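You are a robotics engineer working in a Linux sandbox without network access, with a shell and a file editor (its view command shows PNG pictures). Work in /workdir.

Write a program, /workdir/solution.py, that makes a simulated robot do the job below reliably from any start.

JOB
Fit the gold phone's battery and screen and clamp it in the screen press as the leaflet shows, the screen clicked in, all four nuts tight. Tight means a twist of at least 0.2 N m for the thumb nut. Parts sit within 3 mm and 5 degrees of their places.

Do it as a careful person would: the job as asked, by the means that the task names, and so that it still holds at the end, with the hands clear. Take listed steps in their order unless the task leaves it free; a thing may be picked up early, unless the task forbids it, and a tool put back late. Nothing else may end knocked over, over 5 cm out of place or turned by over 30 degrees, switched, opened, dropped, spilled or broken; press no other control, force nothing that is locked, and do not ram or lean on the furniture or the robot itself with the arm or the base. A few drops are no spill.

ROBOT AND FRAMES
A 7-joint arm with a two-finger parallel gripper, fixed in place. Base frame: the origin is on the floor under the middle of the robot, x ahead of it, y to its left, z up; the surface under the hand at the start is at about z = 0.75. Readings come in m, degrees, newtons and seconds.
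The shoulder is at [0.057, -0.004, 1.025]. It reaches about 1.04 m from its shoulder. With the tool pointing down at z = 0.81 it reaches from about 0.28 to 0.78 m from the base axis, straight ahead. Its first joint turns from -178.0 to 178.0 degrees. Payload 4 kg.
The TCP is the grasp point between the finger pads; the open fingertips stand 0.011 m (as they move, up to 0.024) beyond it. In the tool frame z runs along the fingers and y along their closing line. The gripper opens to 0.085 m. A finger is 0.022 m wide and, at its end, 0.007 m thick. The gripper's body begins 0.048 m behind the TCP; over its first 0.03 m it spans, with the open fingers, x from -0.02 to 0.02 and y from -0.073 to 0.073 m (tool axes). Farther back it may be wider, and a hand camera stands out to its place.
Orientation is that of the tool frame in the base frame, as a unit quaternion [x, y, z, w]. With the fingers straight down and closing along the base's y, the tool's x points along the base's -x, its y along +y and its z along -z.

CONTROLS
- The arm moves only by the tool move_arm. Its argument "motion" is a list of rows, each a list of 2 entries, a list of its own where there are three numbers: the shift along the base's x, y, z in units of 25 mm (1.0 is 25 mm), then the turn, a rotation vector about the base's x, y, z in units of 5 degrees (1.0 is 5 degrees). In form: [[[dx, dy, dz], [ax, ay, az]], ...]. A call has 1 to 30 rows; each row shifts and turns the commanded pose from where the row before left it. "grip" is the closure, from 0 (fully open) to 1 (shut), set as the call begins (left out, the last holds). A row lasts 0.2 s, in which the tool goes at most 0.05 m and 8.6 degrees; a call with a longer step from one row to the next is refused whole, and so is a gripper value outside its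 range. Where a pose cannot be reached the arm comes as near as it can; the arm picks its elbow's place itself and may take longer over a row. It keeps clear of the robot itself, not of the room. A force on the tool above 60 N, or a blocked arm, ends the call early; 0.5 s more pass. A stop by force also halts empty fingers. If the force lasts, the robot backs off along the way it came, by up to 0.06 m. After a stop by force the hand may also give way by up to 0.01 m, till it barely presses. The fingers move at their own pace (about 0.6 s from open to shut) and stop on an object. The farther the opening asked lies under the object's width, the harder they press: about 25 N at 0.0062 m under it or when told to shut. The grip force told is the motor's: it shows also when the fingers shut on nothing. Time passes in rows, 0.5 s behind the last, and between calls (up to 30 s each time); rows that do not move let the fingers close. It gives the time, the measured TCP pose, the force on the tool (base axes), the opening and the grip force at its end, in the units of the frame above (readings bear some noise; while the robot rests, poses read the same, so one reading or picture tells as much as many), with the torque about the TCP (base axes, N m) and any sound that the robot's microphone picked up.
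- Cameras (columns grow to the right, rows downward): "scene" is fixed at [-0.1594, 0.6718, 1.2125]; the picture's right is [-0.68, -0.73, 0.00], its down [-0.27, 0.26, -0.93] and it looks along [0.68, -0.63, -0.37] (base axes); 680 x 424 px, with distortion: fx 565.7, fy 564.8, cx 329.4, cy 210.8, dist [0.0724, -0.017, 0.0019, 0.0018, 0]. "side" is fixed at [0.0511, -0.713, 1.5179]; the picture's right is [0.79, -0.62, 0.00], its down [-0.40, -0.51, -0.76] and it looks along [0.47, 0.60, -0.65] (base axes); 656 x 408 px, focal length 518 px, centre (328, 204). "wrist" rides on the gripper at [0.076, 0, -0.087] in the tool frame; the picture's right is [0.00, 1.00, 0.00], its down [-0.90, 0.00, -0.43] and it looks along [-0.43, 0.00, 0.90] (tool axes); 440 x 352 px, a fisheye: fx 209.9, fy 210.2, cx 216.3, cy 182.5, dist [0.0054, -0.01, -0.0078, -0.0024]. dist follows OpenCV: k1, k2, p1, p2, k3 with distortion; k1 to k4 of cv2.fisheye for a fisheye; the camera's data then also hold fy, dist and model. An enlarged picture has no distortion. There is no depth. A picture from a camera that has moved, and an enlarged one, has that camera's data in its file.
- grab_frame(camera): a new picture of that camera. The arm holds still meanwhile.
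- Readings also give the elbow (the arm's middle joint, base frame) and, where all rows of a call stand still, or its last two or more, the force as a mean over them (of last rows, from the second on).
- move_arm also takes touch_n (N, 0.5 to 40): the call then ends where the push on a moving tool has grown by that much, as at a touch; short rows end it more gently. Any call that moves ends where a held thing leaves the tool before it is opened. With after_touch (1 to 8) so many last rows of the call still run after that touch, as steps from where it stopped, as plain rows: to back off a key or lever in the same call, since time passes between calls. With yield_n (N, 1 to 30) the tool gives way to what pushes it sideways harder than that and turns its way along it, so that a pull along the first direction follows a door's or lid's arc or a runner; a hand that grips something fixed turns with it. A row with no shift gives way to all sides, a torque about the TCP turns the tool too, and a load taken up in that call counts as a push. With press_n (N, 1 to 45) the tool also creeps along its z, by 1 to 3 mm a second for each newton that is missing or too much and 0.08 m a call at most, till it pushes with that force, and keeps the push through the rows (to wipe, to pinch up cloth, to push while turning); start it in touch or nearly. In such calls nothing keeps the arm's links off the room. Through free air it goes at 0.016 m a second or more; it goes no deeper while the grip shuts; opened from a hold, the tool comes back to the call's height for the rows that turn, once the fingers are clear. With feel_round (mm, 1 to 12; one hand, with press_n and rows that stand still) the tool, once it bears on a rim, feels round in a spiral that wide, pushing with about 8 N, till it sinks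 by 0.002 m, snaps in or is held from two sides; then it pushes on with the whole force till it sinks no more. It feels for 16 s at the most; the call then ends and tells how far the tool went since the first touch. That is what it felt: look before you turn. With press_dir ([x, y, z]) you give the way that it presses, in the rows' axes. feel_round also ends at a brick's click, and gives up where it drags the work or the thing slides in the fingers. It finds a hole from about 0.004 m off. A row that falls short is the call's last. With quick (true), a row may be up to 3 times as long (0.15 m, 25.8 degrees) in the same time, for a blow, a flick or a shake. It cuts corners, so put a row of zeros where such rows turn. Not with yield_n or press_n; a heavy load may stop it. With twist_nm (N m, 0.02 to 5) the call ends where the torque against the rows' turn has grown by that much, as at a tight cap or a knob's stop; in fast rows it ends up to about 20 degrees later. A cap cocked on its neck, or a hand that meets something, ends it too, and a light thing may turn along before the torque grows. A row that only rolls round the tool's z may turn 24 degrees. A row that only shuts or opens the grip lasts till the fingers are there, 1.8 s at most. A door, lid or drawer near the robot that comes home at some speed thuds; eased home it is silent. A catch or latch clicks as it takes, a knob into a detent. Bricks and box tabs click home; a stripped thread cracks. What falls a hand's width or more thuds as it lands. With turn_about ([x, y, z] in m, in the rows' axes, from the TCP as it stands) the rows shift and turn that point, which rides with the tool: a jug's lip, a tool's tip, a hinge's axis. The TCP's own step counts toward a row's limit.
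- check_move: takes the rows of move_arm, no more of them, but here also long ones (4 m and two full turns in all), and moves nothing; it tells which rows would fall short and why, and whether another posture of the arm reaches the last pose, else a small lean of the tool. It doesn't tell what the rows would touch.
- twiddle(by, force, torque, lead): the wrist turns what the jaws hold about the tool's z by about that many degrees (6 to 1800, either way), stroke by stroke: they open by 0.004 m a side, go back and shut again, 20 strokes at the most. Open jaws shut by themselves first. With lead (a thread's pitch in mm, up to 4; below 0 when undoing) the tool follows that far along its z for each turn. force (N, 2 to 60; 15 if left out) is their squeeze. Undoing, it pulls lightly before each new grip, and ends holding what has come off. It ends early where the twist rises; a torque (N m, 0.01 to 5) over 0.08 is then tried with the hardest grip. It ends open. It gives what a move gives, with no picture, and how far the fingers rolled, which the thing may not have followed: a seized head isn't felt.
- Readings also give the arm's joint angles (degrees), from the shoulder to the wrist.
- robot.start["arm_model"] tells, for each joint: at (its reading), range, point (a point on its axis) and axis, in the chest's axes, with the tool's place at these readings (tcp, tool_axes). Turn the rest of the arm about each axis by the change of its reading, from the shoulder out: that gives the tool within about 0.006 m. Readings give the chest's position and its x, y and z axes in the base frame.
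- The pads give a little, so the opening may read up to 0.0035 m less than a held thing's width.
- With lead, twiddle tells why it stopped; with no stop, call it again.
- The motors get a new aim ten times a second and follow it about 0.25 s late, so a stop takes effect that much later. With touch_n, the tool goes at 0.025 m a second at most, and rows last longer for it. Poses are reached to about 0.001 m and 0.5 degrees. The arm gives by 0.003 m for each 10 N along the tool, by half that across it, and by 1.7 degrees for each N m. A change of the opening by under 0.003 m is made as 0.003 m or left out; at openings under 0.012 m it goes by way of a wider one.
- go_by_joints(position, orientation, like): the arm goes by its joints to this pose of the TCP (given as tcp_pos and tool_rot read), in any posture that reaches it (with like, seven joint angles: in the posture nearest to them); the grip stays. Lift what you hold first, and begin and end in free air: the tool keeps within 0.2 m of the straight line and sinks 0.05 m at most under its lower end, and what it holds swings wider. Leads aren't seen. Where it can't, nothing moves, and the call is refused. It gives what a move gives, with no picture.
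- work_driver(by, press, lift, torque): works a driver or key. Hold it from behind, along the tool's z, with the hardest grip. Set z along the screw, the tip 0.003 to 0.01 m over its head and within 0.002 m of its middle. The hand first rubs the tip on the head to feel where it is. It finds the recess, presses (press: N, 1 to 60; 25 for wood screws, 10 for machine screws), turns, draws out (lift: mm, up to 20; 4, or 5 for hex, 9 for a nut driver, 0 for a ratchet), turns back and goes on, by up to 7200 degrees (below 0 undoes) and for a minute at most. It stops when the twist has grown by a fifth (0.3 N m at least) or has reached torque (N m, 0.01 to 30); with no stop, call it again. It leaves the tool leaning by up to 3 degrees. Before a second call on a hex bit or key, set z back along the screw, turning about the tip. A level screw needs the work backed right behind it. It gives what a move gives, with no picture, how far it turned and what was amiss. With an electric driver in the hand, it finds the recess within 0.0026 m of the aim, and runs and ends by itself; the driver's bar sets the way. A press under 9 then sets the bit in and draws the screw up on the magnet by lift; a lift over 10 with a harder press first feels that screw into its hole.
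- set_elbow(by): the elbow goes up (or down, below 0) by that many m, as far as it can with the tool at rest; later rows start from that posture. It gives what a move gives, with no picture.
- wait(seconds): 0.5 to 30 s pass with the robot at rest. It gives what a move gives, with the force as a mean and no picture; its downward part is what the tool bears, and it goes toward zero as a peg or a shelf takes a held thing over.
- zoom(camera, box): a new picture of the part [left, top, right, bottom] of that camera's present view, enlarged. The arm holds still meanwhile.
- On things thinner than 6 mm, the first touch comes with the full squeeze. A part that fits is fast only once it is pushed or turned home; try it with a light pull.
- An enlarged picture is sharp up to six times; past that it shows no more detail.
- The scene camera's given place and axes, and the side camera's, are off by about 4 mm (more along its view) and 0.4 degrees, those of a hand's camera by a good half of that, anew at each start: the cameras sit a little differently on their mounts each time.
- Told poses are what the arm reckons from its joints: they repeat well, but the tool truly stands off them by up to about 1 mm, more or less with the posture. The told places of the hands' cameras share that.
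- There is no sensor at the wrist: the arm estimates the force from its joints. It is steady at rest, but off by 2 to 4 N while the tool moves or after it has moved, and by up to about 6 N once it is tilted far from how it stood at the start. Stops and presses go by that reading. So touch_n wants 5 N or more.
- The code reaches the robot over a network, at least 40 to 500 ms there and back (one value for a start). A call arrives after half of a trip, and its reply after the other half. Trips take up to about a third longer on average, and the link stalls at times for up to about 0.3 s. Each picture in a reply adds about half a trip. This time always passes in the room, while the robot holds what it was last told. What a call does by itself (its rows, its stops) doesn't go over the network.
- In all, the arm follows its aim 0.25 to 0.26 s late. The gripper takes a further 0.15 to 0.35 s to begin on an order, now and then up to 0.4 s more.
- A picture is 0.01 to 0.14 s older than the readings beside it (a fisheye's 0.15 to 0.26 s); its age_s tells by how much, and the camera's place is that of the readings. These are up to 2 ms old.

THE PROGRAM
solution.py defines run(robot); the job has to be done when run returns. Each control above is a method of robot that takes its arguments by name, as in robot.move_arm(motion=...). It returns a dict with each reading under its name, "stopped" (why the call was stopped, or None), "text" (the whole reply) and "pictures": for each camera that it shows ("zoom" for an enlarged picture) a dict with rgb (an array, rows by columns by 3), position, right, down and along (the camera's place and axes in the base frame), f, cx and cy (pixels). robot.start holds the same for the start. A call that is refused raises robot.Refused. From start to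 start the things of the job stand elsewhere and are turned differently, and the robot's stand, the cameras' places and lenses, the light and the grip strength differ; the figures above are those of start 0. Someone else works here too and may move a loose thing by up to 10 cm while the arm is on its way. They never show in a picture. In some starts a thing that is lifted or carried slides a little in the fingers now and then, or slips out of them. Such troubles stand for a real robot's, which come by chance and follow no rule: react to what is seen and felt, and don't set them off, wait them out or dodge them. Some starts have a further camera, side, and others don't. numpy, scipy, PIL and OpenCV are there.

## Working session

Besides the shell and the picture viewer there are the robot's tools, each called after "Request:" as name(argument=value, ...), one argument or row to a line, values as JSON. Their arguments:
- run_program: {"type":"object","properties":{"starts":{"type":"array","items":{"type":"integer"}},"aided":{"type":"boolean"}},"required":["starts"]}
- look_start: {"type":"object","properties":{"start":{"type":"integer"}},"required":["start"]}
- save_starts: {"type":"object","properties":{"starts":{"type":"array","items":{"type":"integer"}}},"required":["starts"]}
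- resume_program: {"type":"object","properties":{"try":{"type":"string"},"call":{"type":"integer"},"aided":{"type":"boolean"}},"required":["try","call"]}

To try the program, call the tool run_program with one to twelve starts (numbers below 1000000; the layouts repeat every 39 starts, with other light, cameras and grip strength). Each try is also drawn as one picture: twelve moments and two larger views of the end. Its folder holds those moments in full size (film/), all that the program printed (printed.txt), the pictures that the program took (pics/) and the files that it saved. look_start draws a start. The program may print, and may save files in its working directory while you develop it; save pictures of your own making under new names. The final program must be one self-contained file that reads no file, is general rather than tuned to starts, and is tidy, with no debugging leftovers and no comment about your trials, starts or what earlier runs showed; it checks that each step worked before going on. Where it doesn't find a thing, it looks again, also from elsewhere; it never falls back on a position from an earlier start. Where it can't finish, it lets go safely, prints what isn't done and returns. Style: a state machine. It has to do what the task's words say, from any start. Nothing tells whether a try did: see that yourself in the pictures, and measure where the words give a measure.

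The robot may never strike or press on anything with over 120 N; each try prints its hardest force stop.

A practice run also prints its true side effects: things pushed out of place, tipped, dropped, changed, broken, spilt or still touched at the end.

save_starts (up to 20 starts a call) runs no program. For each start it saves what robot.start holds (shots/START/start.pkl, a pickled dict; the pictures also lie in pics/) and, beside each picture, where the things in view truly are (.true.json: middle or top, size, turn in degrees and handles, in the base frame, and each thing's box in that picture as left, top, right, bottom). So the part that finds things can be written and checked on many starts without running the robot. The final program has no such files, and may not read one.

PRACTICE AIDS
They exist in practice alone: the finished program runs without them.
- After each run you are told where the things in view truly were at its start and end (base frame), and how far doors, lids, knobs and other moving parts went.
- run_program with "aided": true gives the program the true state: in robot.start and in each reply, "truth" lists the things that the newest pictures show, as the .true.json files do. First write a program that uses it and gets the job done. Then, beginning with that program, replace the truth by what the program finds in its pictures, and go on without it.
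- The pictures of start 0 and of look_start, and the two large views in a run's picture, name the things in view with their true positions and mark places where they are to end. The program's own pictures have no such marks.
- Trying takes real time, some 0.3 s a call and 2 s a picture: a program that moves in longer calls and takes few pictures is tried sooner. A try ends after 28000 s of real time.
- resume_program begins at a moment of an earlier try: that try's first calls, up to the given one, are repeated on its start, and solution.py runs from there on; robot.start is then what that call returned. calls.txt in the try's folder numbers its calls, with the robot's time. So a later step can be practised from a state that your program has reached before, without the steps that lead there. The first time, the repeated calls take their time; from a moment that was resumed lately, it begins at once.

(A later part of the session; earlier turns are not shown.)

Request:
run_program(
  starts=[1,5,8,9,2,3,4,7,10,11,13,14],
  aided=true,
)

```text
start 1: the program ran to its end; ended at 14 s after 6 calls; force stops 0; side effects: none; picture: runs/017_start1/film.png
truly, at the start (base frame, m): corner stop middle [0.49, 0.227, 0.765], turned 0.0 degrees; corner stop middle [0.444, 0.02, 0.762], turned -25.0 degrees; corner stop middle [0.621, -0.055, 0.762], turned 43.0 degrees; corner stop middle [0.344, 0.092, 0.765], turned -101.0 degrees; silicone pad middle [0.456, 0.135, 0.763], turned -90.0 degrees; phone body middle [0.544, 0.135, 0.765], turned -90.0 degrees; slim battery middle [0.626, 0.135, 0.763], turned -90.0 degrees; rubber cushion middle [0.472, -0.28, 0.764], turned -90.0 degrees; pressure plate middle [0.56, -0.28, 0.765], turned -90.0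 degrees; clamp bar middle [0.408, -0.078, 0.756], turned 161.0 degrees; clamp bar middle [0.623, -0.401, 0.759], turned -111.0 degrees; phone screen middle [0.386, -0.28, 0.762], turned -90.0 degrees; thumb nut middle [0.575, 0.237, 0.761], turned 114.0 degrees; thumb nut middle [0.347, 0.022, 0.758], turned 164.0 degrees; thumb nut middle [0.615, 0.018, 0.758], turned -150.0 degrees; thumb nut middle [0.539, 0.039, 0.758], turned -171.0 degrees
truly, at the end (base frame, m): corner stop middle [0.49, 0.227, 0.765], turned 0.0 degrees; corner stop middle [0.444, 0.02, 0.762], turned -25.0 degrees; corner stop middle [0.621, -0.055, 0.762], turned 43.0 degrees; corner stop middle [0.344, 0.092, 0.765], turned -101.0 degrees; silicone pad middle [0.456, 0.135, 0.763], turned -90.0 degrees; phone body middle [0.544, 0.135, 0.765], turned -90.0 degrees; slim battery middle [0.626, 0.135, 0.763], turned -90.0 degrees; rubber cushion middle [0.472, -0.28, 0.764], turned -90.0 degrees; pressure plate middle [0.56, -0.28, 0.765], turned -90.0 degrees; clamp bar middle [0.408, -0.078, 0.756], turned 161.0 degrees; clamp bar middle [0.623, -0.401, 0.759], turned -111.0 degrees; phone screen middle [0.386, -0.28, 0.762], turned -90.0 degrees; thumb nut middle [0.575, 0.237, 0.761], turned 114.0 degrees; thumb nut middle [0.347, 0.022, 0.758], turned 164.0 degrees; thumb nut middle [0.615, 0.018, 0.758], turned -150.0 degrees; thumb nut middle [0.539, 0.039, 0.758], turned -171.0 degrees
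Traceback (most recent call last):
  File "solution.py", line 1925, in

start 5: the program ran to its end; ended at 13 s after 6 calls; force stops 0; side effects: none; picture: runs/017_start5/film.png
truly, at the start (base frame, m): corner stop middle [0.425, 0.013, 0.762], turned -141.0 degrees; corner stop middle [0.502, -0.072, 0.762], turned 130.0 degrees; corner stop middle [0.724, 0.075, 0.762], turned 111.0 degrees; corner stop middle [0.445, -0.059, 0.762], turned 70.0 degrees; silicone pad middle [0.556, 0.185, 0.763], turned -90.0 degrees; phone body middle [0.644, 0.185, 0.765], turned -90.0 degrees; slim battery middle [0.726, 0.185, 0.763], turned -90.0 degrees; rubber cushion middle [0.572, -0.23, 0.764], turned -90.0 degrees; pressure plate middle [0.66, -0.23, 0.765], turned -90.0 degrees; clamp bar middle [0.468, -0.387, 0.758], turned 143.0 degrees; clamp bar middle [0.74, -0.405, 0.756], turned 117.0 degrees; phone screen middle [0.486, -0.23, 0.762], turned -90.0 degrees; thumb nut middle [0.523, 0.033, 0.758], turned -147.0 degrees; thumb nut middle [0.444, 0.356, 0.758], turned -168.0 degrees; thumb nut middle [0.643, 0.338, 0.758], turned 52.0 degrees; thumb nut middle [0.822, 0.32, 0.758], turned 0.0 degrees
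truly, at the end (base frame, m): corner stop middle [0.425, 0.013, 0.762], turned -141.0 degrees; corner stop middle [0.502, -0.072, 0.762], turned 130.0 degrees; corner stop middle [0.724, 0.075, 0.762], turned 111.0 degrees; corner stop middle [0.445, -0.059, 0.762], turned 70.0 degrees; silicone pad middle [0.556, 0.185, 0.763], turned -90.0 degrees; phone body middle [0.644, 0.185, 0.765], turned -90.0 degrees; slim battery middle [0.726, 0.185, 0.763], turned -90.0 degrees; rubber cushion middle [0.572, -0.23, 0.764], turned -90.0 degrees; pressure plate middle [0.66, -0.23, 0.765], turned -90.0 degrees; clamp bar middle [0.468, -0.387, 0.758], turned 143.0 degrees; clamp bar middle [0.74, -0.405, 0.756], turned 117.0 degrees; phone screen middle [0.486, -0.23, 0.762], turned -90.0 degrees; thumb nut middle [0.523, 0.033, 0.758], turned -147.0 degrees; thumb nut middle [0.444, 0.356, 0.758], turned -168.0 degrees; thumb nut middle [0.643, 0.338, 0.758], turned 52.0 degrees; thumb nut middle [0.822, 0.32, 0.758], turned 0.0 degrees
Traceback (most recent call last):
  File "solution.py", line 1925, in

start 8: the program ran to its end; ended at 11 s after 6 calls; force stops 0; side effects: none; picture: runs/017_start8/film.png
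truly, at the start (base frame, m): corner stop middle [0.617, 0.308, 0.762], turned 55.0 degrees; corner stop middle [0.451, 0.014, 0.762], turned 49.0 degrees; corner stop middle [0.369, 0.103, 0.762], turned 97.0 degrees; corner stop middle [0.436, 0.207, 0.765], turned 58.0 degrees; silicone pad middle [0.506, 0.135, 0.763], turned -90.0 degrees; phone body middle [0.594, 0.135, 0.765], turned -90.0 degrees; slim battery middle [0.676, 0.135, 0.763], turned -90.0 degrees; rubber cushion middle [0.502, -0.265, 0.764], turned -90.0 degrees; pressure plate middle [0.59, -0.265, 0.765], turned -90.0 degrees; clamp bar middle [0.442, -0.418, 0.759], turned 19.0 degrees; clamp bar middle [0.631, -0.421, 0.758], turned -54.0 degrees; phone screen middle [0.416, -0.264, 0.762], turned -90.0 degrees; thumb nut middle [0.391, 0.261, 0.759], turned 61.0 degrees; thumb nut middle [0.387, 0.019, 0.758], turned 119.0 degrees; thumb nut middle [0.554, 0.039, 0.758], turned 112.0 degrees; thumb nut middle [0.708, 0.212, 0.761], turned -174.0 degrees
truly, at the end (base frame, m): corner stop middle [0.617, 0.308, 0.762], turned 55.0 degrees; corner stop middle [0.451, 0.014, 0.762], turned 49.0 degrees; corner stop middle [0.369, 0.103, 0.762], turned 97.0 degrees; corner stop middle [0.436, 0.207, 0.765], turned 58.0 degrees; silicone pad middle [0.506, 0.135, 0.763], turned -90.0 degrees; phone body middle [0.594, 0.135, 0.765], turned -90.0 degrees; slim battery middle [0.676, 0.135, 0.763], turned -90.0 degrees; rubber cushion middle [0.502, -0.265, 0.764], turned -90.0 degrees; pressure plate middle [0.59, -0.265, 0.765], turned -90.0 degrees; clamp bar middle [0.442, -0.418, 0.759], turned 19.0 degrees; clamp bar middle [0.631, -0.421, 0.758], turned -54.0 degrees; phone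 screen middle [0.416, -0.264, 0.762], turned -90.0 degrees; thumb nut middle [0.391, 0.261, 0.759], turned 61.0 degrees; thumb nut middle [0.387, 0.019, 0.758], turned 119.0 degrees; thumb nut middle [0.554, 0.039, 0.758], turned 112.0 degrees; thumb nut middle [0.708, 0.212, 0.761], turned -174.0 degrees
Traceback (most recent call last):
  File "solution.py", line 1925, in

start 9: the program ran to its end; ended at 11 s after 6 calls; force stops 0; side effects: none; picture: runs/017_start9/film.png
truly, at the start (base frame, m): corner stop middle [0.477, 0.055, 0.765], turned 22.0 degrees; corner stop middle [0.514, -0.055, 0.762], turned 57.0 degrees; corner stop middle [0.522, -0.166, 0.762], turned -16.0 degrees; corner stop middle [0.454, -0.095, 0.762], turned 130.0 degrees; silicone pad middle [0.556, 0.135, 0.763], turned -90.0 degrees; phone body middle [0.644, 0.135, 0.765], turned -90.0 degrees; slim battery middle [0.726, 0.135, 0.763], turned -90.0 degrees; rubber cushion middle [0.572, -0.28, 0.764], turned -90.0 degrees; pressure plate middle [0.66, -0.28, 0.765], turned -90.0 degrees; clamp bar middle [0.464, -0.415, 0.759], turned -87.0 degrees; clamp bar middle [0.739, -0.376, 0.759], turned 161.0 degrees; phone screen middle [0.486, -0.28, 0.762], turned -90.0 degrees; thumb nut middle [0.735, -0.094, 0.758], turned -105.0 degrees; thumb nut middle [0.649, 0.263, 0.761], turned 178.0 degrees; thumb nut middle [0.797, 0.173, 0.758], turned 14.0 degrees; thumb nut middle [0.449, 0.174, 0.761], turned -19.0 degrees
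truly, at the end (base frame, m): corner stop middle [0.477, 0.055, 0.765], turned 22.0 degrees; corner stop middle [0.514, -0.055, 0.762], turned 57.0 degrees; corner stop middle [0.522, -0.166, 0.762], turned -16.0 degrees; corner stop middle [0.454, -0.095, 0.762], turned 130.0 degrees; silicone pad middle [0.556, 0.135, 0.763], turned -90.0 degrees; phone body middle [0.644, 0.135, 0.765], turned -90.0 degrees; slim battery middle [0.726, 0.135, 0.763], turned -90.0 degrees; rubber cushion middle [0.572, -0.28, 0.764], turned -90.0 degrees; pressure plate middle [0.66, -0.28, 0.765], turned -90.0 degrees; clamp bar middle [0.464, -0.415, 0.759], turned -87.0 degrees; clamp bar middle [0.739, -0.376, 0.759], turned 161.0 degrees; phone screen middle [0.486, -0.28, 0.762], turned -90.0 degrees; thumb nut middle [0.735, -0.094, 0.758], turned -105.0 degrees; thumb nut middle [0.649, 0.263, 0.761], turned 178.0 degrees; thumb nut middle [0.797, 0.173, 0.758], turned 14.0 degrees; thumb nut middle [0.449, 0.174, 0.761], turned -19.0 degrees
Traceback (most recent call last):
  File "solution.py", line 1925, in

start 2: the program ran to its end; ended at 12 s after 7 calls; force stops 0; side effects: none; picture: runs/017_start2/film.png
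truly, at the start (base frame, m): corner stop middle [0.467, -0.119, 0.762], turned 97.0 degrees; corner stop middle [0.548, -0.096, 0.762], turned 33.0 degrees; corner stop middle [0.433, 0.116, 0.762], turned -1.0 degrees; corner stop middle [0.5, -0.247, 0.762], turned -114.0 degrees; silicone pad middle [0.556, 0.035, 0.763], turned -90.0 degrees; phone body middle [0.644, 0.035, 0.765], turned -90.0 degrees; slim battery middle [0.726, 0.035, 0.763], turned -90.0 degrees; rubber cushion middle [0.556, -0.371, 0.764], turned -87.0 degrees; pressure plate middle [0.644, -0.366, 0.765], turned -87.0 degrees; clamp bar middle [0.702, -0.501, 0.759], turned -49.0 degrees; clamp bar middle [0.708, -0.338, 0.759], turned 12.0 degrees; phone screen middle [0.47, -0.375, 0.762], turned -87.0 degrees; thumb nut middle [0.421, 0.04, 0.758], turned 151.0 degrees; thumb nut middle [0.428, 0.171, 0.758], turned -39.0 degrees; thumb nut middle [0.8, 0.111, 0.758], turned -74.0 degrees; thumb nut middle [0.554, 0.182, 0.76], turned 118.0 degrees
truly, at the end (base frame, m): corner stop middle [0.467, -0.119, 0.762], turned 97.0 degrees; corner stop middle [0.548, -0.096, 0.762], turned 33.0 degrees; corner stop middle [0.433, 0.116, 0.762], turned -1.0 degrees; corner stop middle [0.5, -0.247, 0.762], turned -114.0 degrees; silicone pad middle [0.556, 0.035, 0.763], turned -90.0 degrees; phone body middle [0.644, 0.035, 0.765], turned -90.0 degrees; slim battery middle [0.726, 0.035, 0.763], turned -90.0 degrees; rubber cushion middle [0.556, -0.371, 0.764], turned -87.0 degrees; pressure plate middle [0.644, -0.366, 0.765], turned -87.0 degrees; clamp bar middle [0.702, -0.501, 0.759], turned -49.0 degrees; clamp bar middle [0.708, -0.338, 0.759], turned 12.0 degrees; phone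 screen middle [0.47, -0.375, 0.762], turned -87.0 degrees; thumb nut middle [0.421, 0.04, 0.758], turned 151.0 degrees; thumb nut middle [0.428, 0.171, 0.758], turned -39.0 degrees; thumb nut middle [0.8, 0.111, 0.758], turned -74.0 degrees; thumb nut middle [0.554, 0.182, 0.76], turned 118.0 degrees
Traceback (most recent call last):
  File "solution.py", line 1925, in

start 3: the program ran to its end; ended at 12 s after 6 calls; force stops 0; side effects: none; picture: runs/017_start3/film.png
truly, at the start (base frame, m): corner stop middle [0.437, -0.146, 0.762], turned -137.0 degrees; corner stop middle [0.393, -0.024, 0.765], turned 11.0 degrees; corner stop middle [0.477, -0.21, 0.762], turned -59.0 degrees; corner stop middle [0.401, -0.236, 0.762], turned -89.0 degrees; silicone pad middle [0.495, 0.039, 0.763], turned -89.0 degrees; phone body middle [0.583, 0.04, 0.765], turned -89.0 degrees; slim battery middle [0.665, 0.041, 0.763], turned -89.0 degrees; rubber cushion middle [0.522, -0.38, 0.764], turned -90.0 degrees; pressure plate middle [0.61, -0.38, 0.765], turned -90.0 degrees; clamp bar middle [0.489, -0.538, 0.758], turned 165.0 degrees; clamp bar middle [0.685, -0.526, 0.759], turned -142.0 degrees; phone screen middle [0.436, -0.38, 0.762], turned -90.0 degrees; thumb nut middle [0.688, -0.106, 0.758], turned -4.0 degrees; thumb nut middle [0.415, -0.073, 0.758], turned 74.0 degrees; thumb nut middle [0.682, 0.175, 0.761], turned -72.0 degrees; thumb nut middle [0.578, -0.062, 0.758], turned 0.0 degrees
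truly, at the end (base frame, m): corner stop middle [0.437, -0.146, 0.762], turned -137.0 degrees; corner stop middle [0.393, -0.024, 0.765], turned 11.0 degrees; corner stop middle [0.477, -0.21, 0.762], turned -59.0 degrees; corner stop middle [0.401, -0.236, 0.762], turned -89.0 degrees; silicone pad middle [0.495, 0.039, 0.763], turned -89.0 degrees; phone body middle [0.583, 0.04, 0.765], turned -89.0 degrees; slim battery middle [0.665, 0.041, 0.763], turned -89.0 degrees; rubber cushion middle [0.522, -0.38, 0.764], turned -90.0 degrees; pressure plate middle [0.61, -0.38, 0.765], turned -90.0 degrees; clamp bar middle [0.489, -0.538, 0.758], turned 165.0 degrees; clamp bar middle [0.685, -0.526, 0.759], turned -142.0 degrees; phone screen middle [0.436, -0.38, 0.762], turned -90.0 degrees; thumb nut middle [0.688, -0.106, 0.758], turned -4.0 degrees; thumb nut middle [0.415, -0.073, 0.758], turned 74.0 degrees; thumb nut middle [0.682, 0.175, 0.761], turned -72.0 degrees; thumb nut middle [0.578, -0.062, 0.758], turned 0.0 degrees
Traceback (most recent call last):
  File "solution.py", line 1925, in

start 4: the program ran to its end; ended at 11 s after 6 calls; force stops 0; side effects: none; picture: runs/017_start4/film.png
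truly, at the start (base frame, m): corner stop middle [0.372, 0.265, 0.762], turned -76.0 degrees; corner stop middle [0.392, 0.015, 0.762], turned -10.0 degrees; corner stop middle [0.461, -0.147, 0.762], turned 122.0 degrees; corner stop middle [0.398, -0.125, 0.762], turned 152.0 degrees; silicone pad middle [0.506, 0.135, 0.763], turned -90.0 degrees; phone body middle [0.594, 0.135, 0.765], turned -90.0 degrees; slim battery middle [0.676, 0.135, 0.763], turned -90.0 degrees; rubber cushion middle [0.519, -0.285, 0.764], turned -91.0 degrees; pressure plate middle [0.607, -0.286, 0.765], turned -91.0 degrees; clamp bar middle [0.502, -0.42, 0.759], turned 27.0 degrees; clamp bar middle [0.678, -0.448, 0.758], turned 152.0 degrees; phone screen middle [0.433, -0.283, 0.762], turned -91.0 degrees; thumb nut middle [0.384, 0.168, 0.758], turned -59.0 degrees; thumb nut middle [0.437, -0.049, 0.758], turned 78.0 degrees; thumb nut middle [0.464, 0.272, 0.761], turned 74.0 degrees; thumb nut middle [0.708, 0.211, 0.761], turned -36.0 degrees
truly, at the end (base frame, m): corner stop middle [0.372, 0.265, 0.762], turned -76.0 degrees; corner stop middle [0.392, 0.015, 0.762], turned -10.0 degrees; corner stop middle [0.461, -0.147, 0.762], turned 122.0 degrees; corner stop middle [0.398, -0.125, 0.762], turned 152.0 degrees; silicone pad middle [0.506, 0.135, 0.763], turned -90.0 degrees; phone body middle [0.594, 0.135, 0.765], turned -90.0 degrees; slim battery middle [0.676, 0.135, 0.763], turned -90.0 degrees; rubber cushion middle [0.519, -0.285, 0.764], turned -91.0 degrees; pressure plate middle [0.607, -0.286, 0.765], turned -91.0 degrees; clamp bar middle [0.502, -0.42, 0.759], turned 27.0 degrees; clamp bar middle [0.678, -0.448, 0.758], turned 152.0 degrees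; phone screen middle [0.433, -0.283, 0.762], turned -91.0 degrees; thumb nut middle [0.384, 0.168, 0.758], turned -59.0 degrees; thumb nut middle [0.437, -0.049, 0.758], turned 78.0 degrees; thumb nut middle [0.464, 0.272, 0.761], turned 74.0 degrees; thumb nut middle [0.708, 0.211, 0.761], turned -36.0 degrees
Traceback (most recent call last):
  File "solution.py", line 1925, in

start 7: the program ran to its end; ended at 12 s after 6 calls; force stops 0; side effects: none; picture: runs/017_start7/film.png
truly, at the start (base frame, m): corner stop middle [0.678, 0.19, 0.763], turned 78.0 degrees; corner stop middle [0.623, 0.167, 0.765], turned -8.0 degrees; corner stop middle [0.556, -0.168, 0.762], turned 60.0 degrees; corner stop middle [0.5, -0.127, 0.762], turned 121.0 degrees; silicone pad middle [0.606, 0.035, 0.763], turned -90.0 degrees; phone body middle [0.694, 0.035, 0.765], turned -90.0 degrees; slim battery middle [0.776, 0.035, 0.763], turned -90.0 degrees; rubber cushion middle [0.612, -0.362, 0.764], turned -92.0 degrees; pressure plate middle [0.7, -0.366, 0.765], turned -92.0 degrees; clamp bar middle [0.523, -0.493, 0.759], turned -176.0 degrees; clamp bar middle [0.757, -0.53, 0.758], turned 12.0 degrees; phone screen middle [0.526, -0.359, 0.762], turned -92.0 degrees; thumb nut middle [0.476, 0.138, 0.758], turned 43.0 degrees; thumb nut middle [0.701, -0.06, 0.758], turned 64.0 degrees; thumb nut middle [0.535, 0.205, 0.758], turned 77.0 degrees; thumb nut middle [0.777, -0.115, 0.758], turned 91.0 degrees
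truly, at the end (base frame, m): corner stop middle [0.678, 0.19, 0.763], turned 78.0 degrees; corner stop middle [0.623, 0.167, 0.765], turned -8.0 degrees; corner stop middle [0.556, -0.168, 0.762], turned 60.0 degrees; corner stop middle [0.5, -0.127, 0.762], turned 121.0 degrees; silicone pad middle [0.606, 0.035, 0.763], turned -90.0 degrees; phone body middle [0.694, 0.035, 0.765], turned -90.0 degrees; slim battery middle [0.776, 0.035, 0.763], turned -90.0 degrees; rubber cushion middle [0.612, -0.362, 0.764], turned -92.0 degrees; pressure plate middle [0.7, -0.366, 0.765], turned -92.0 degrees; clamp bar middle [0.523, -0.493, 0.759], turned -176.0 degrees; clamp bar middle [0.757, -0.53, 0.758], turned 12.0 degrees; phone screen middle [0.526, -0.359, 0.762], turned -92.0 degrees; thumb nut middle [0.476, 0.138, 0.758], turned 43.0 degrees; thumb nut middle [0.701, -0.06, 0.758], turned 64.0 degrees; thumb nut middle [0.535, 0.205, 0.758], turned 77.0 degrees; thumb nut middle [0.777, -0.115, 0.758], turned 91.0 degrees
Traceback (most recent call last):
  File "solution.py", line 1925, in

start 10: the program ran to its end; ended at 12 s after 6 calls; force stops 0; side effects: none; picture: runs/017_start10/film.png
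truly, at the start (base frame, m): corner stop middle [0.459, -0.132, 0.762], turned 47.0 degrees; corner stop middle [0.653, -0.096, 0.765], turned -1.0 degrees; corner stop middle [0.773, 0.04, 0.762], turned -32.0 degrees; corner stop middle [0.382, 0.102, 0.764], turned 59.0 degrees; silicone pad middle [0.506, -0.015, 0.763], turned -90.0 degrees; phone body middle [0.594, -0.015, 0.765], turned -90.0 degrees; slim battery middle [0.676, -0.015, 0.763], turned -90.0 degrees; rubber cushion middle [0.504, -0.439, 0.764], turned -90.0 degrees; pressure plate middle [0.592, -0.439, 0.765], turned -90.0 degrees; clamp bar middle [0.664, -0.447, 0.759], turned 168.0 degrees; clamp bar middle [0.647, -0.582, 0.759], turned 101.0 degrees; phone screen middle [0.418, -0.439, 0.762], turned -90.0 degrees; thumb nut middle [0.423, -0.202, 0.758], turned -5.0 degrees; thumb nut middle [0.408, -0.001, 0.761], turned 4.0 degrees; thumb nut middle [0.699, 0.058, 0.761], turned 83.0 degrees; thumb nut middle [0.665, 0.135, 0.761], turned -69.0 degrees
truly, at the end (base frame, m): corner stop middle [0.459, -0.132, 0.762], turned 47.0 degrees; corner stop middle [0.653, -0.096, 0.765], turned -1.0 degrees; corner stop middle [0.773, 0.04, 0.762], turned -32.0 degrees; corner stop middle [0.382, 0.102, 0.764], turned 59.0 degrees; silicone pad middle [0.506, -0.015, 0.763], turned -90.0 degrees; phone body middle [0.594, -0.015, 0.765], turned -90.0 degrees; slim battery middle [0.676, -0.015, 0.763], turned -90.0 degrees; rubber cushion middle [0.504, -0.439, 0.764], turned -90.0 degrees; pressure plate middle [0.592, -0.439, 0.765], turned -90.0 degrees; clamp bar middle [0.664, -0.447, 0.759], turned 168.0 degrees; clamp bar middle [0.647, -0.582, 0.759], turned 101.0 degrees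; phone screen middle [0.418, -0.439, 0.762], turned -90.0 degrees; thumb nut middle [0.423, -0.202, 0.758], turned -5.0 degrees; thumb nut middle [0.408, -0.001, 0.761], turned 4.0 degrees; thumb nut middle [0.699, 0.058, 0.761], turned 83.0 degrees; thumb nut middle [0.665, 0.135, 0.761], turned -69.0 degrees
Traceback (most recent call last):
  File "solution.py", line 1925, in

start 11: the program ran to its end; ended at 11 s after 6 calls; force stops 0; side effects: none; picture: runs/017_start11/film.png
truly, at the start (base frame, m): corner stop middle [0.265, 0.362, 0.765], turned -92.0 degrees; corner stop middle [0.585, 0.339, 0.762], turned -128.0 degrees; corner stop middle [0.508, 0.158, 0.762], turned 90.0 degrees; corner stop middle [0.67, 0.295, 0.762], turned 9.0 degrees; silicone pad middle [0.39, 0.313, 0.763], turned -46.0 degrees; phone body middle [0.453, 0.374, 0.765], turned -46.0 degrees; slim battery middle [0.512, 0.431, 0.763], turned -46.0 degrees; rubber cushion middle [0.709, 0.03, 0.764], turned -45.0 degrees; pressure plate middle [0.771, 0.092, 0.765], turned -45.0 degrees; clamp bar middle [0.784, -0.136, 0.758], turned -25.0 degrees; clamp bar middle [0.914, 0.11, 0.759], turned -59.0 degrees; phone screen middle [0.648, -0.031, 0.762], turned -45.0 degrees; thumb nut middle [0.389, 0.207, 0.761], turned 152.0 degrees; thumb nut middle [0.328, 0.297, 0.761], turned -41.0 degrees; thumb nut middle [0.356, 0.468, 0.761], turned -75.0 degrees; thumb nut middle [0.521, 0.534, 0.758], turned 85.0 degrees
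truly, at the end (base frame, m): corner stop middle [0.265, 0.362, 0.765], turned -92.0 degrees; corner stop middle [0.585, 0.339, 0.762], turned -128.0 degrees; corner stop middle [0.508, 0.158, 0.762], turned 90.0 degrees; corner stop middle [0.67, 0.295, 0.762], turned 9.0 degrees; silicone pad middle [0.39, 0.313, 0.763], turned -46.0 degrees; phone body middle [0.453, 0.374, 0.765], turned -46.0 degrees; slim battery middle [0.512, 0.431, 0.763], turned -46.0 degrees; rubber cushion middle [0.709, 0.03, 0.764], turned -45.0 degrees; pressure plate middle [0.771, 0.092, 0.765], turned -45.0 degrees; clamp bar middle [0.784, -0.136, 0.758], turned -25.0 degrees; clamp bar middle [0.914, 0.11, 0.759], turned -59.0 degrees; phone screen middle [0.648, -0.031, 0.762], turned -45.0 degrees; thumb nut middle [0.389, 0.207, 0.761], turned 152.0 degrees; thumb nut middle [0.328, 0.297, 0.761], turned -41.0 degrees; thumb nut middle [0.356, 0.468, 0.761], turned -75.0 degrees; thumb nut middle [0.521, 0.534, 0.758], turned 85.0 degrees
Traceback (most recent call last):
  File "solution.py", line 1925, in

start 13: the program ran to its end; ended at 12 s after 7 calls; force stops 0; side effects: none; picture: runs/017_start13/film.png
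truly, at the start (base frame, m): corner stop middle [0.48, 0.166, 0.765], turned 8.0 degrees; corner stop middle [0.428, 0.302, 0.763], turned 36.0 degrees; corner stop middle [0.494, -0.016, 0.762], turned 162.0 degrees; corner stop middle [0.728, -0.002, 0.762], turned -168.0 degrees; silicone pad middle [0.556, 0.185, 0.763], turned -90.0 degrees; phone body middle [0.644, 0.185, 0.765], turned -90.0 degrees; slim battery middle [0.726, 0.185, 0.763], turned -90.0 degrees; rubber cushion middle [0.554, -0.22, 0.764], turned -90.0 degrees; pressure plate middle [0.642, -0.221, 0.765], turned -90.0 degrees; clamp bar middle [0.629, -0.384, 0.758], turned -142.0 degrees; clamp bar middle [0.756, -0.336, 0.759], turned -56.0 degrees; phone screen middle [0.468, -0.219, 0.762], turned -90.0 degrees; thumb nut middle [0.536, 0.341, 0.758], turned 126.0 degrees; thumb nut middle [0.862, 0.247, 0.758], turned 79.0 degrees; thumb nut middle [0.644, 0.094, 0.758], turned -6.0 degrees; thumb nut middle [0.752, 0.288, 0.761], turned -121.0 degrees
truly, at the end (base frame, m): corner stop middle [0.48, 0.166, 0.765], turned 8.0 degrees; corner stop middle [0.428, 0.302, 0.763], turned 36.0 degrees; corner stop middle [0.494, -0.016, 0.762], turned 162.0 degrees; corner stop middle [0.728, -0.002, 0.762], turned -168.0 degrees; silicone pad middle [0.556, 0.185, 0.763], turned -90.0 degrees; phone body middle [0.644, 0.185, 0.765], turned -90.0 degrees; slim battery middle [0.726, 0.185, 0.763], turned -90.0 degrees; rubber cushion middle [0.554, -0.22, 0.764], turned -90.0 degrees; pressure plate middle [0.642, -0.221, 0.765], turned -90.0 degrees; clamp bar middle [0.629, -0.384, 0.758], turned -142.0 degrees; clamp bar middle [0.756, -0.336, 0.759], turned -56.0 degrees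; phone screen middle [0.468, -0.219, 0.762], turned -90.0 degrees; thumb nut middle [0.536, 0.341, 0.758], turned 126.0 degrees; thumb nut middle [0.862, 0.247, 0.758], turned 79.0 degrees; thumb nut middle [0.644, 0.094, 0.758], turned -6.0 degrees; thumb nut middle [0.752, 0.288, 0.761], turned -121.0 degrees
Traceback (most recent call last):
  File "solution.py", line 1925, in

start 14: the program ran to its end; ended at 11 s after 7 calls; force stops 0; side effects: none; picture: runs/017_start14/film.png
truly, at the start (base frame, m): corner stop middle [0.666, 0.131, 0.765], turned 74.0 degrees; corner stop middle [0.676, -0.054, 0.764], turned -43.0 degrees; corner stop middle [0.498, -0.154, 0.762], turned -86.0 degrees; corner stop middle [0.424, -0.105, 0.762], turned 154.0 degrees; silicone pad middle [0.506, 0.035, 0.763], turned -90.0 degrees; phone body middle [0.594, 0.035, 0.765], turned -90.0 degrees; slim battery middle [0.676, 0.035, 0.763], turned -90.0 degrees; rubber cushion middle [0.522, -0.38, 0.764], turned -90.0 degrees; pressure plate middle [0.61, -0.38, 0.765], turned -90.0 degrees; clamp bar middle [0.422, -0.221, 0.756], turned -141.0 degrees; clamp bar middle [0.516, -0.554, 0.756], turned -74.0 degrees; phone screen middle [0.436, -0.38, 0.762], turned -90.0 degrees; thumb nut middle [0.46, 0.18, 0.76], turned 1.0 degrees; thumb nut middle [0.411, 0.206, 0.758], turned -79.0 degrees; thumb nut middle [0.574, 0.192, 0.758], turned -95.0 degrees; thumb nut middle [0.386, 0.159, 0.758], turned 99.0 degrees
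truly, at the end (base frame, m): corner stop middle [0.666, 0.131, 0.765], turned 74.0 degrees; corner stop middle [0.676, -0.054, 0.764], turned -43.0 degrees; corner stop middle [0.498, -0.154, 0.762], turned -86.0 degrees; corner stop middle [0.424, -0.105, 0.762], turned 154.0 degrees; silicone pad middle [0.506, 0.035, 0.763], turned -90.0 degrees; phone body middle [0.594, 0.035, 0.765], turned -90.0 degrees; slim battery middle [0.676, 0.035, 0.763], turned -90.0 degrees; rubber cushion middle [0.522, -0.38, 0.764], turned -90.0 degrees; pressure plate middle [0.61, -0.38, 0.765], turned -90.0 degrees; clamp bar middle [0.422, -0.221, 0.756], turned -141.0 degrees; clamp bar middle [0.516, -0.554, 0.756], turned -74.0 degrees; phone screen middle [0.436, -0.38, 0.762], turned -90.0 degrees; thumb nut middle [0.46, 0.18, 0.76], turned 1.0 degrees; thumb nut middle [0.411, 0.206, 0.758], turned -79.0 degrees; thumb nut middle [0.574, 0.192, 0.758], turned -95.0 degrees; thumb nut middle [0.386, 0.159, 0.758], turned 99.0 degrees
Traceback (most recent call last):
  File "solution.py", line 1925, in
```

```bash
cd /workdir && tail -20 runs/017_start1/log.txt; tail -20 runs/017_start1/printed.txt; wc -l src/*.py
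```

```text
#3 move_arm motion=1 grip=0.0 t2.9 (422.9 -144.7 1113.6|-0.0 0.0 180.0) F[0.1, 0.0, 0.1] Tz0.0 g85.3/0.1 q3=32 q7=-152  
#4 go_by_joints  t11.7 (450.5 0.2 1060.3|-0.0 -22.1 0.1) F[2.0, -1.1, 1.2] Tz-0.06 g85.3/0.0 q3=-9 q7=2  
#5 wait seconds=0.5 t13.0 (450.6 0.2 1060.2|-0.0 -22.1 0.1) F[1.9, -1.3, 1.2] Tz-0.04 g85.3/0.0 q3=-9 q7=2  
#6 grab_frame camera=wrist
Traceback (most recent call last):
  File "solution.py", line 1925, in run
    try: J.run()
         ~~~~~^^
  File "solution.py", line 1417, in run
    state = self.give_up() if hopeless else state()
                                            ~~~~~^^
  File "solution.py", line 1912, in g
    return r() if r else f(self)
                         ~^^^^^^
  File "solution.py", line 1500, in find_press
    for score, pose in area.spot(PRESS, range(0, 360, 6), 0.05, 4):
        ^^^^^^^^^^^
ValueError: too many values to unpack (expected 2)

END cpu 3.621073224
Traceback (most recent call last):
  File "solution.py", line 1925, in
  178 src/p1_core.py
```

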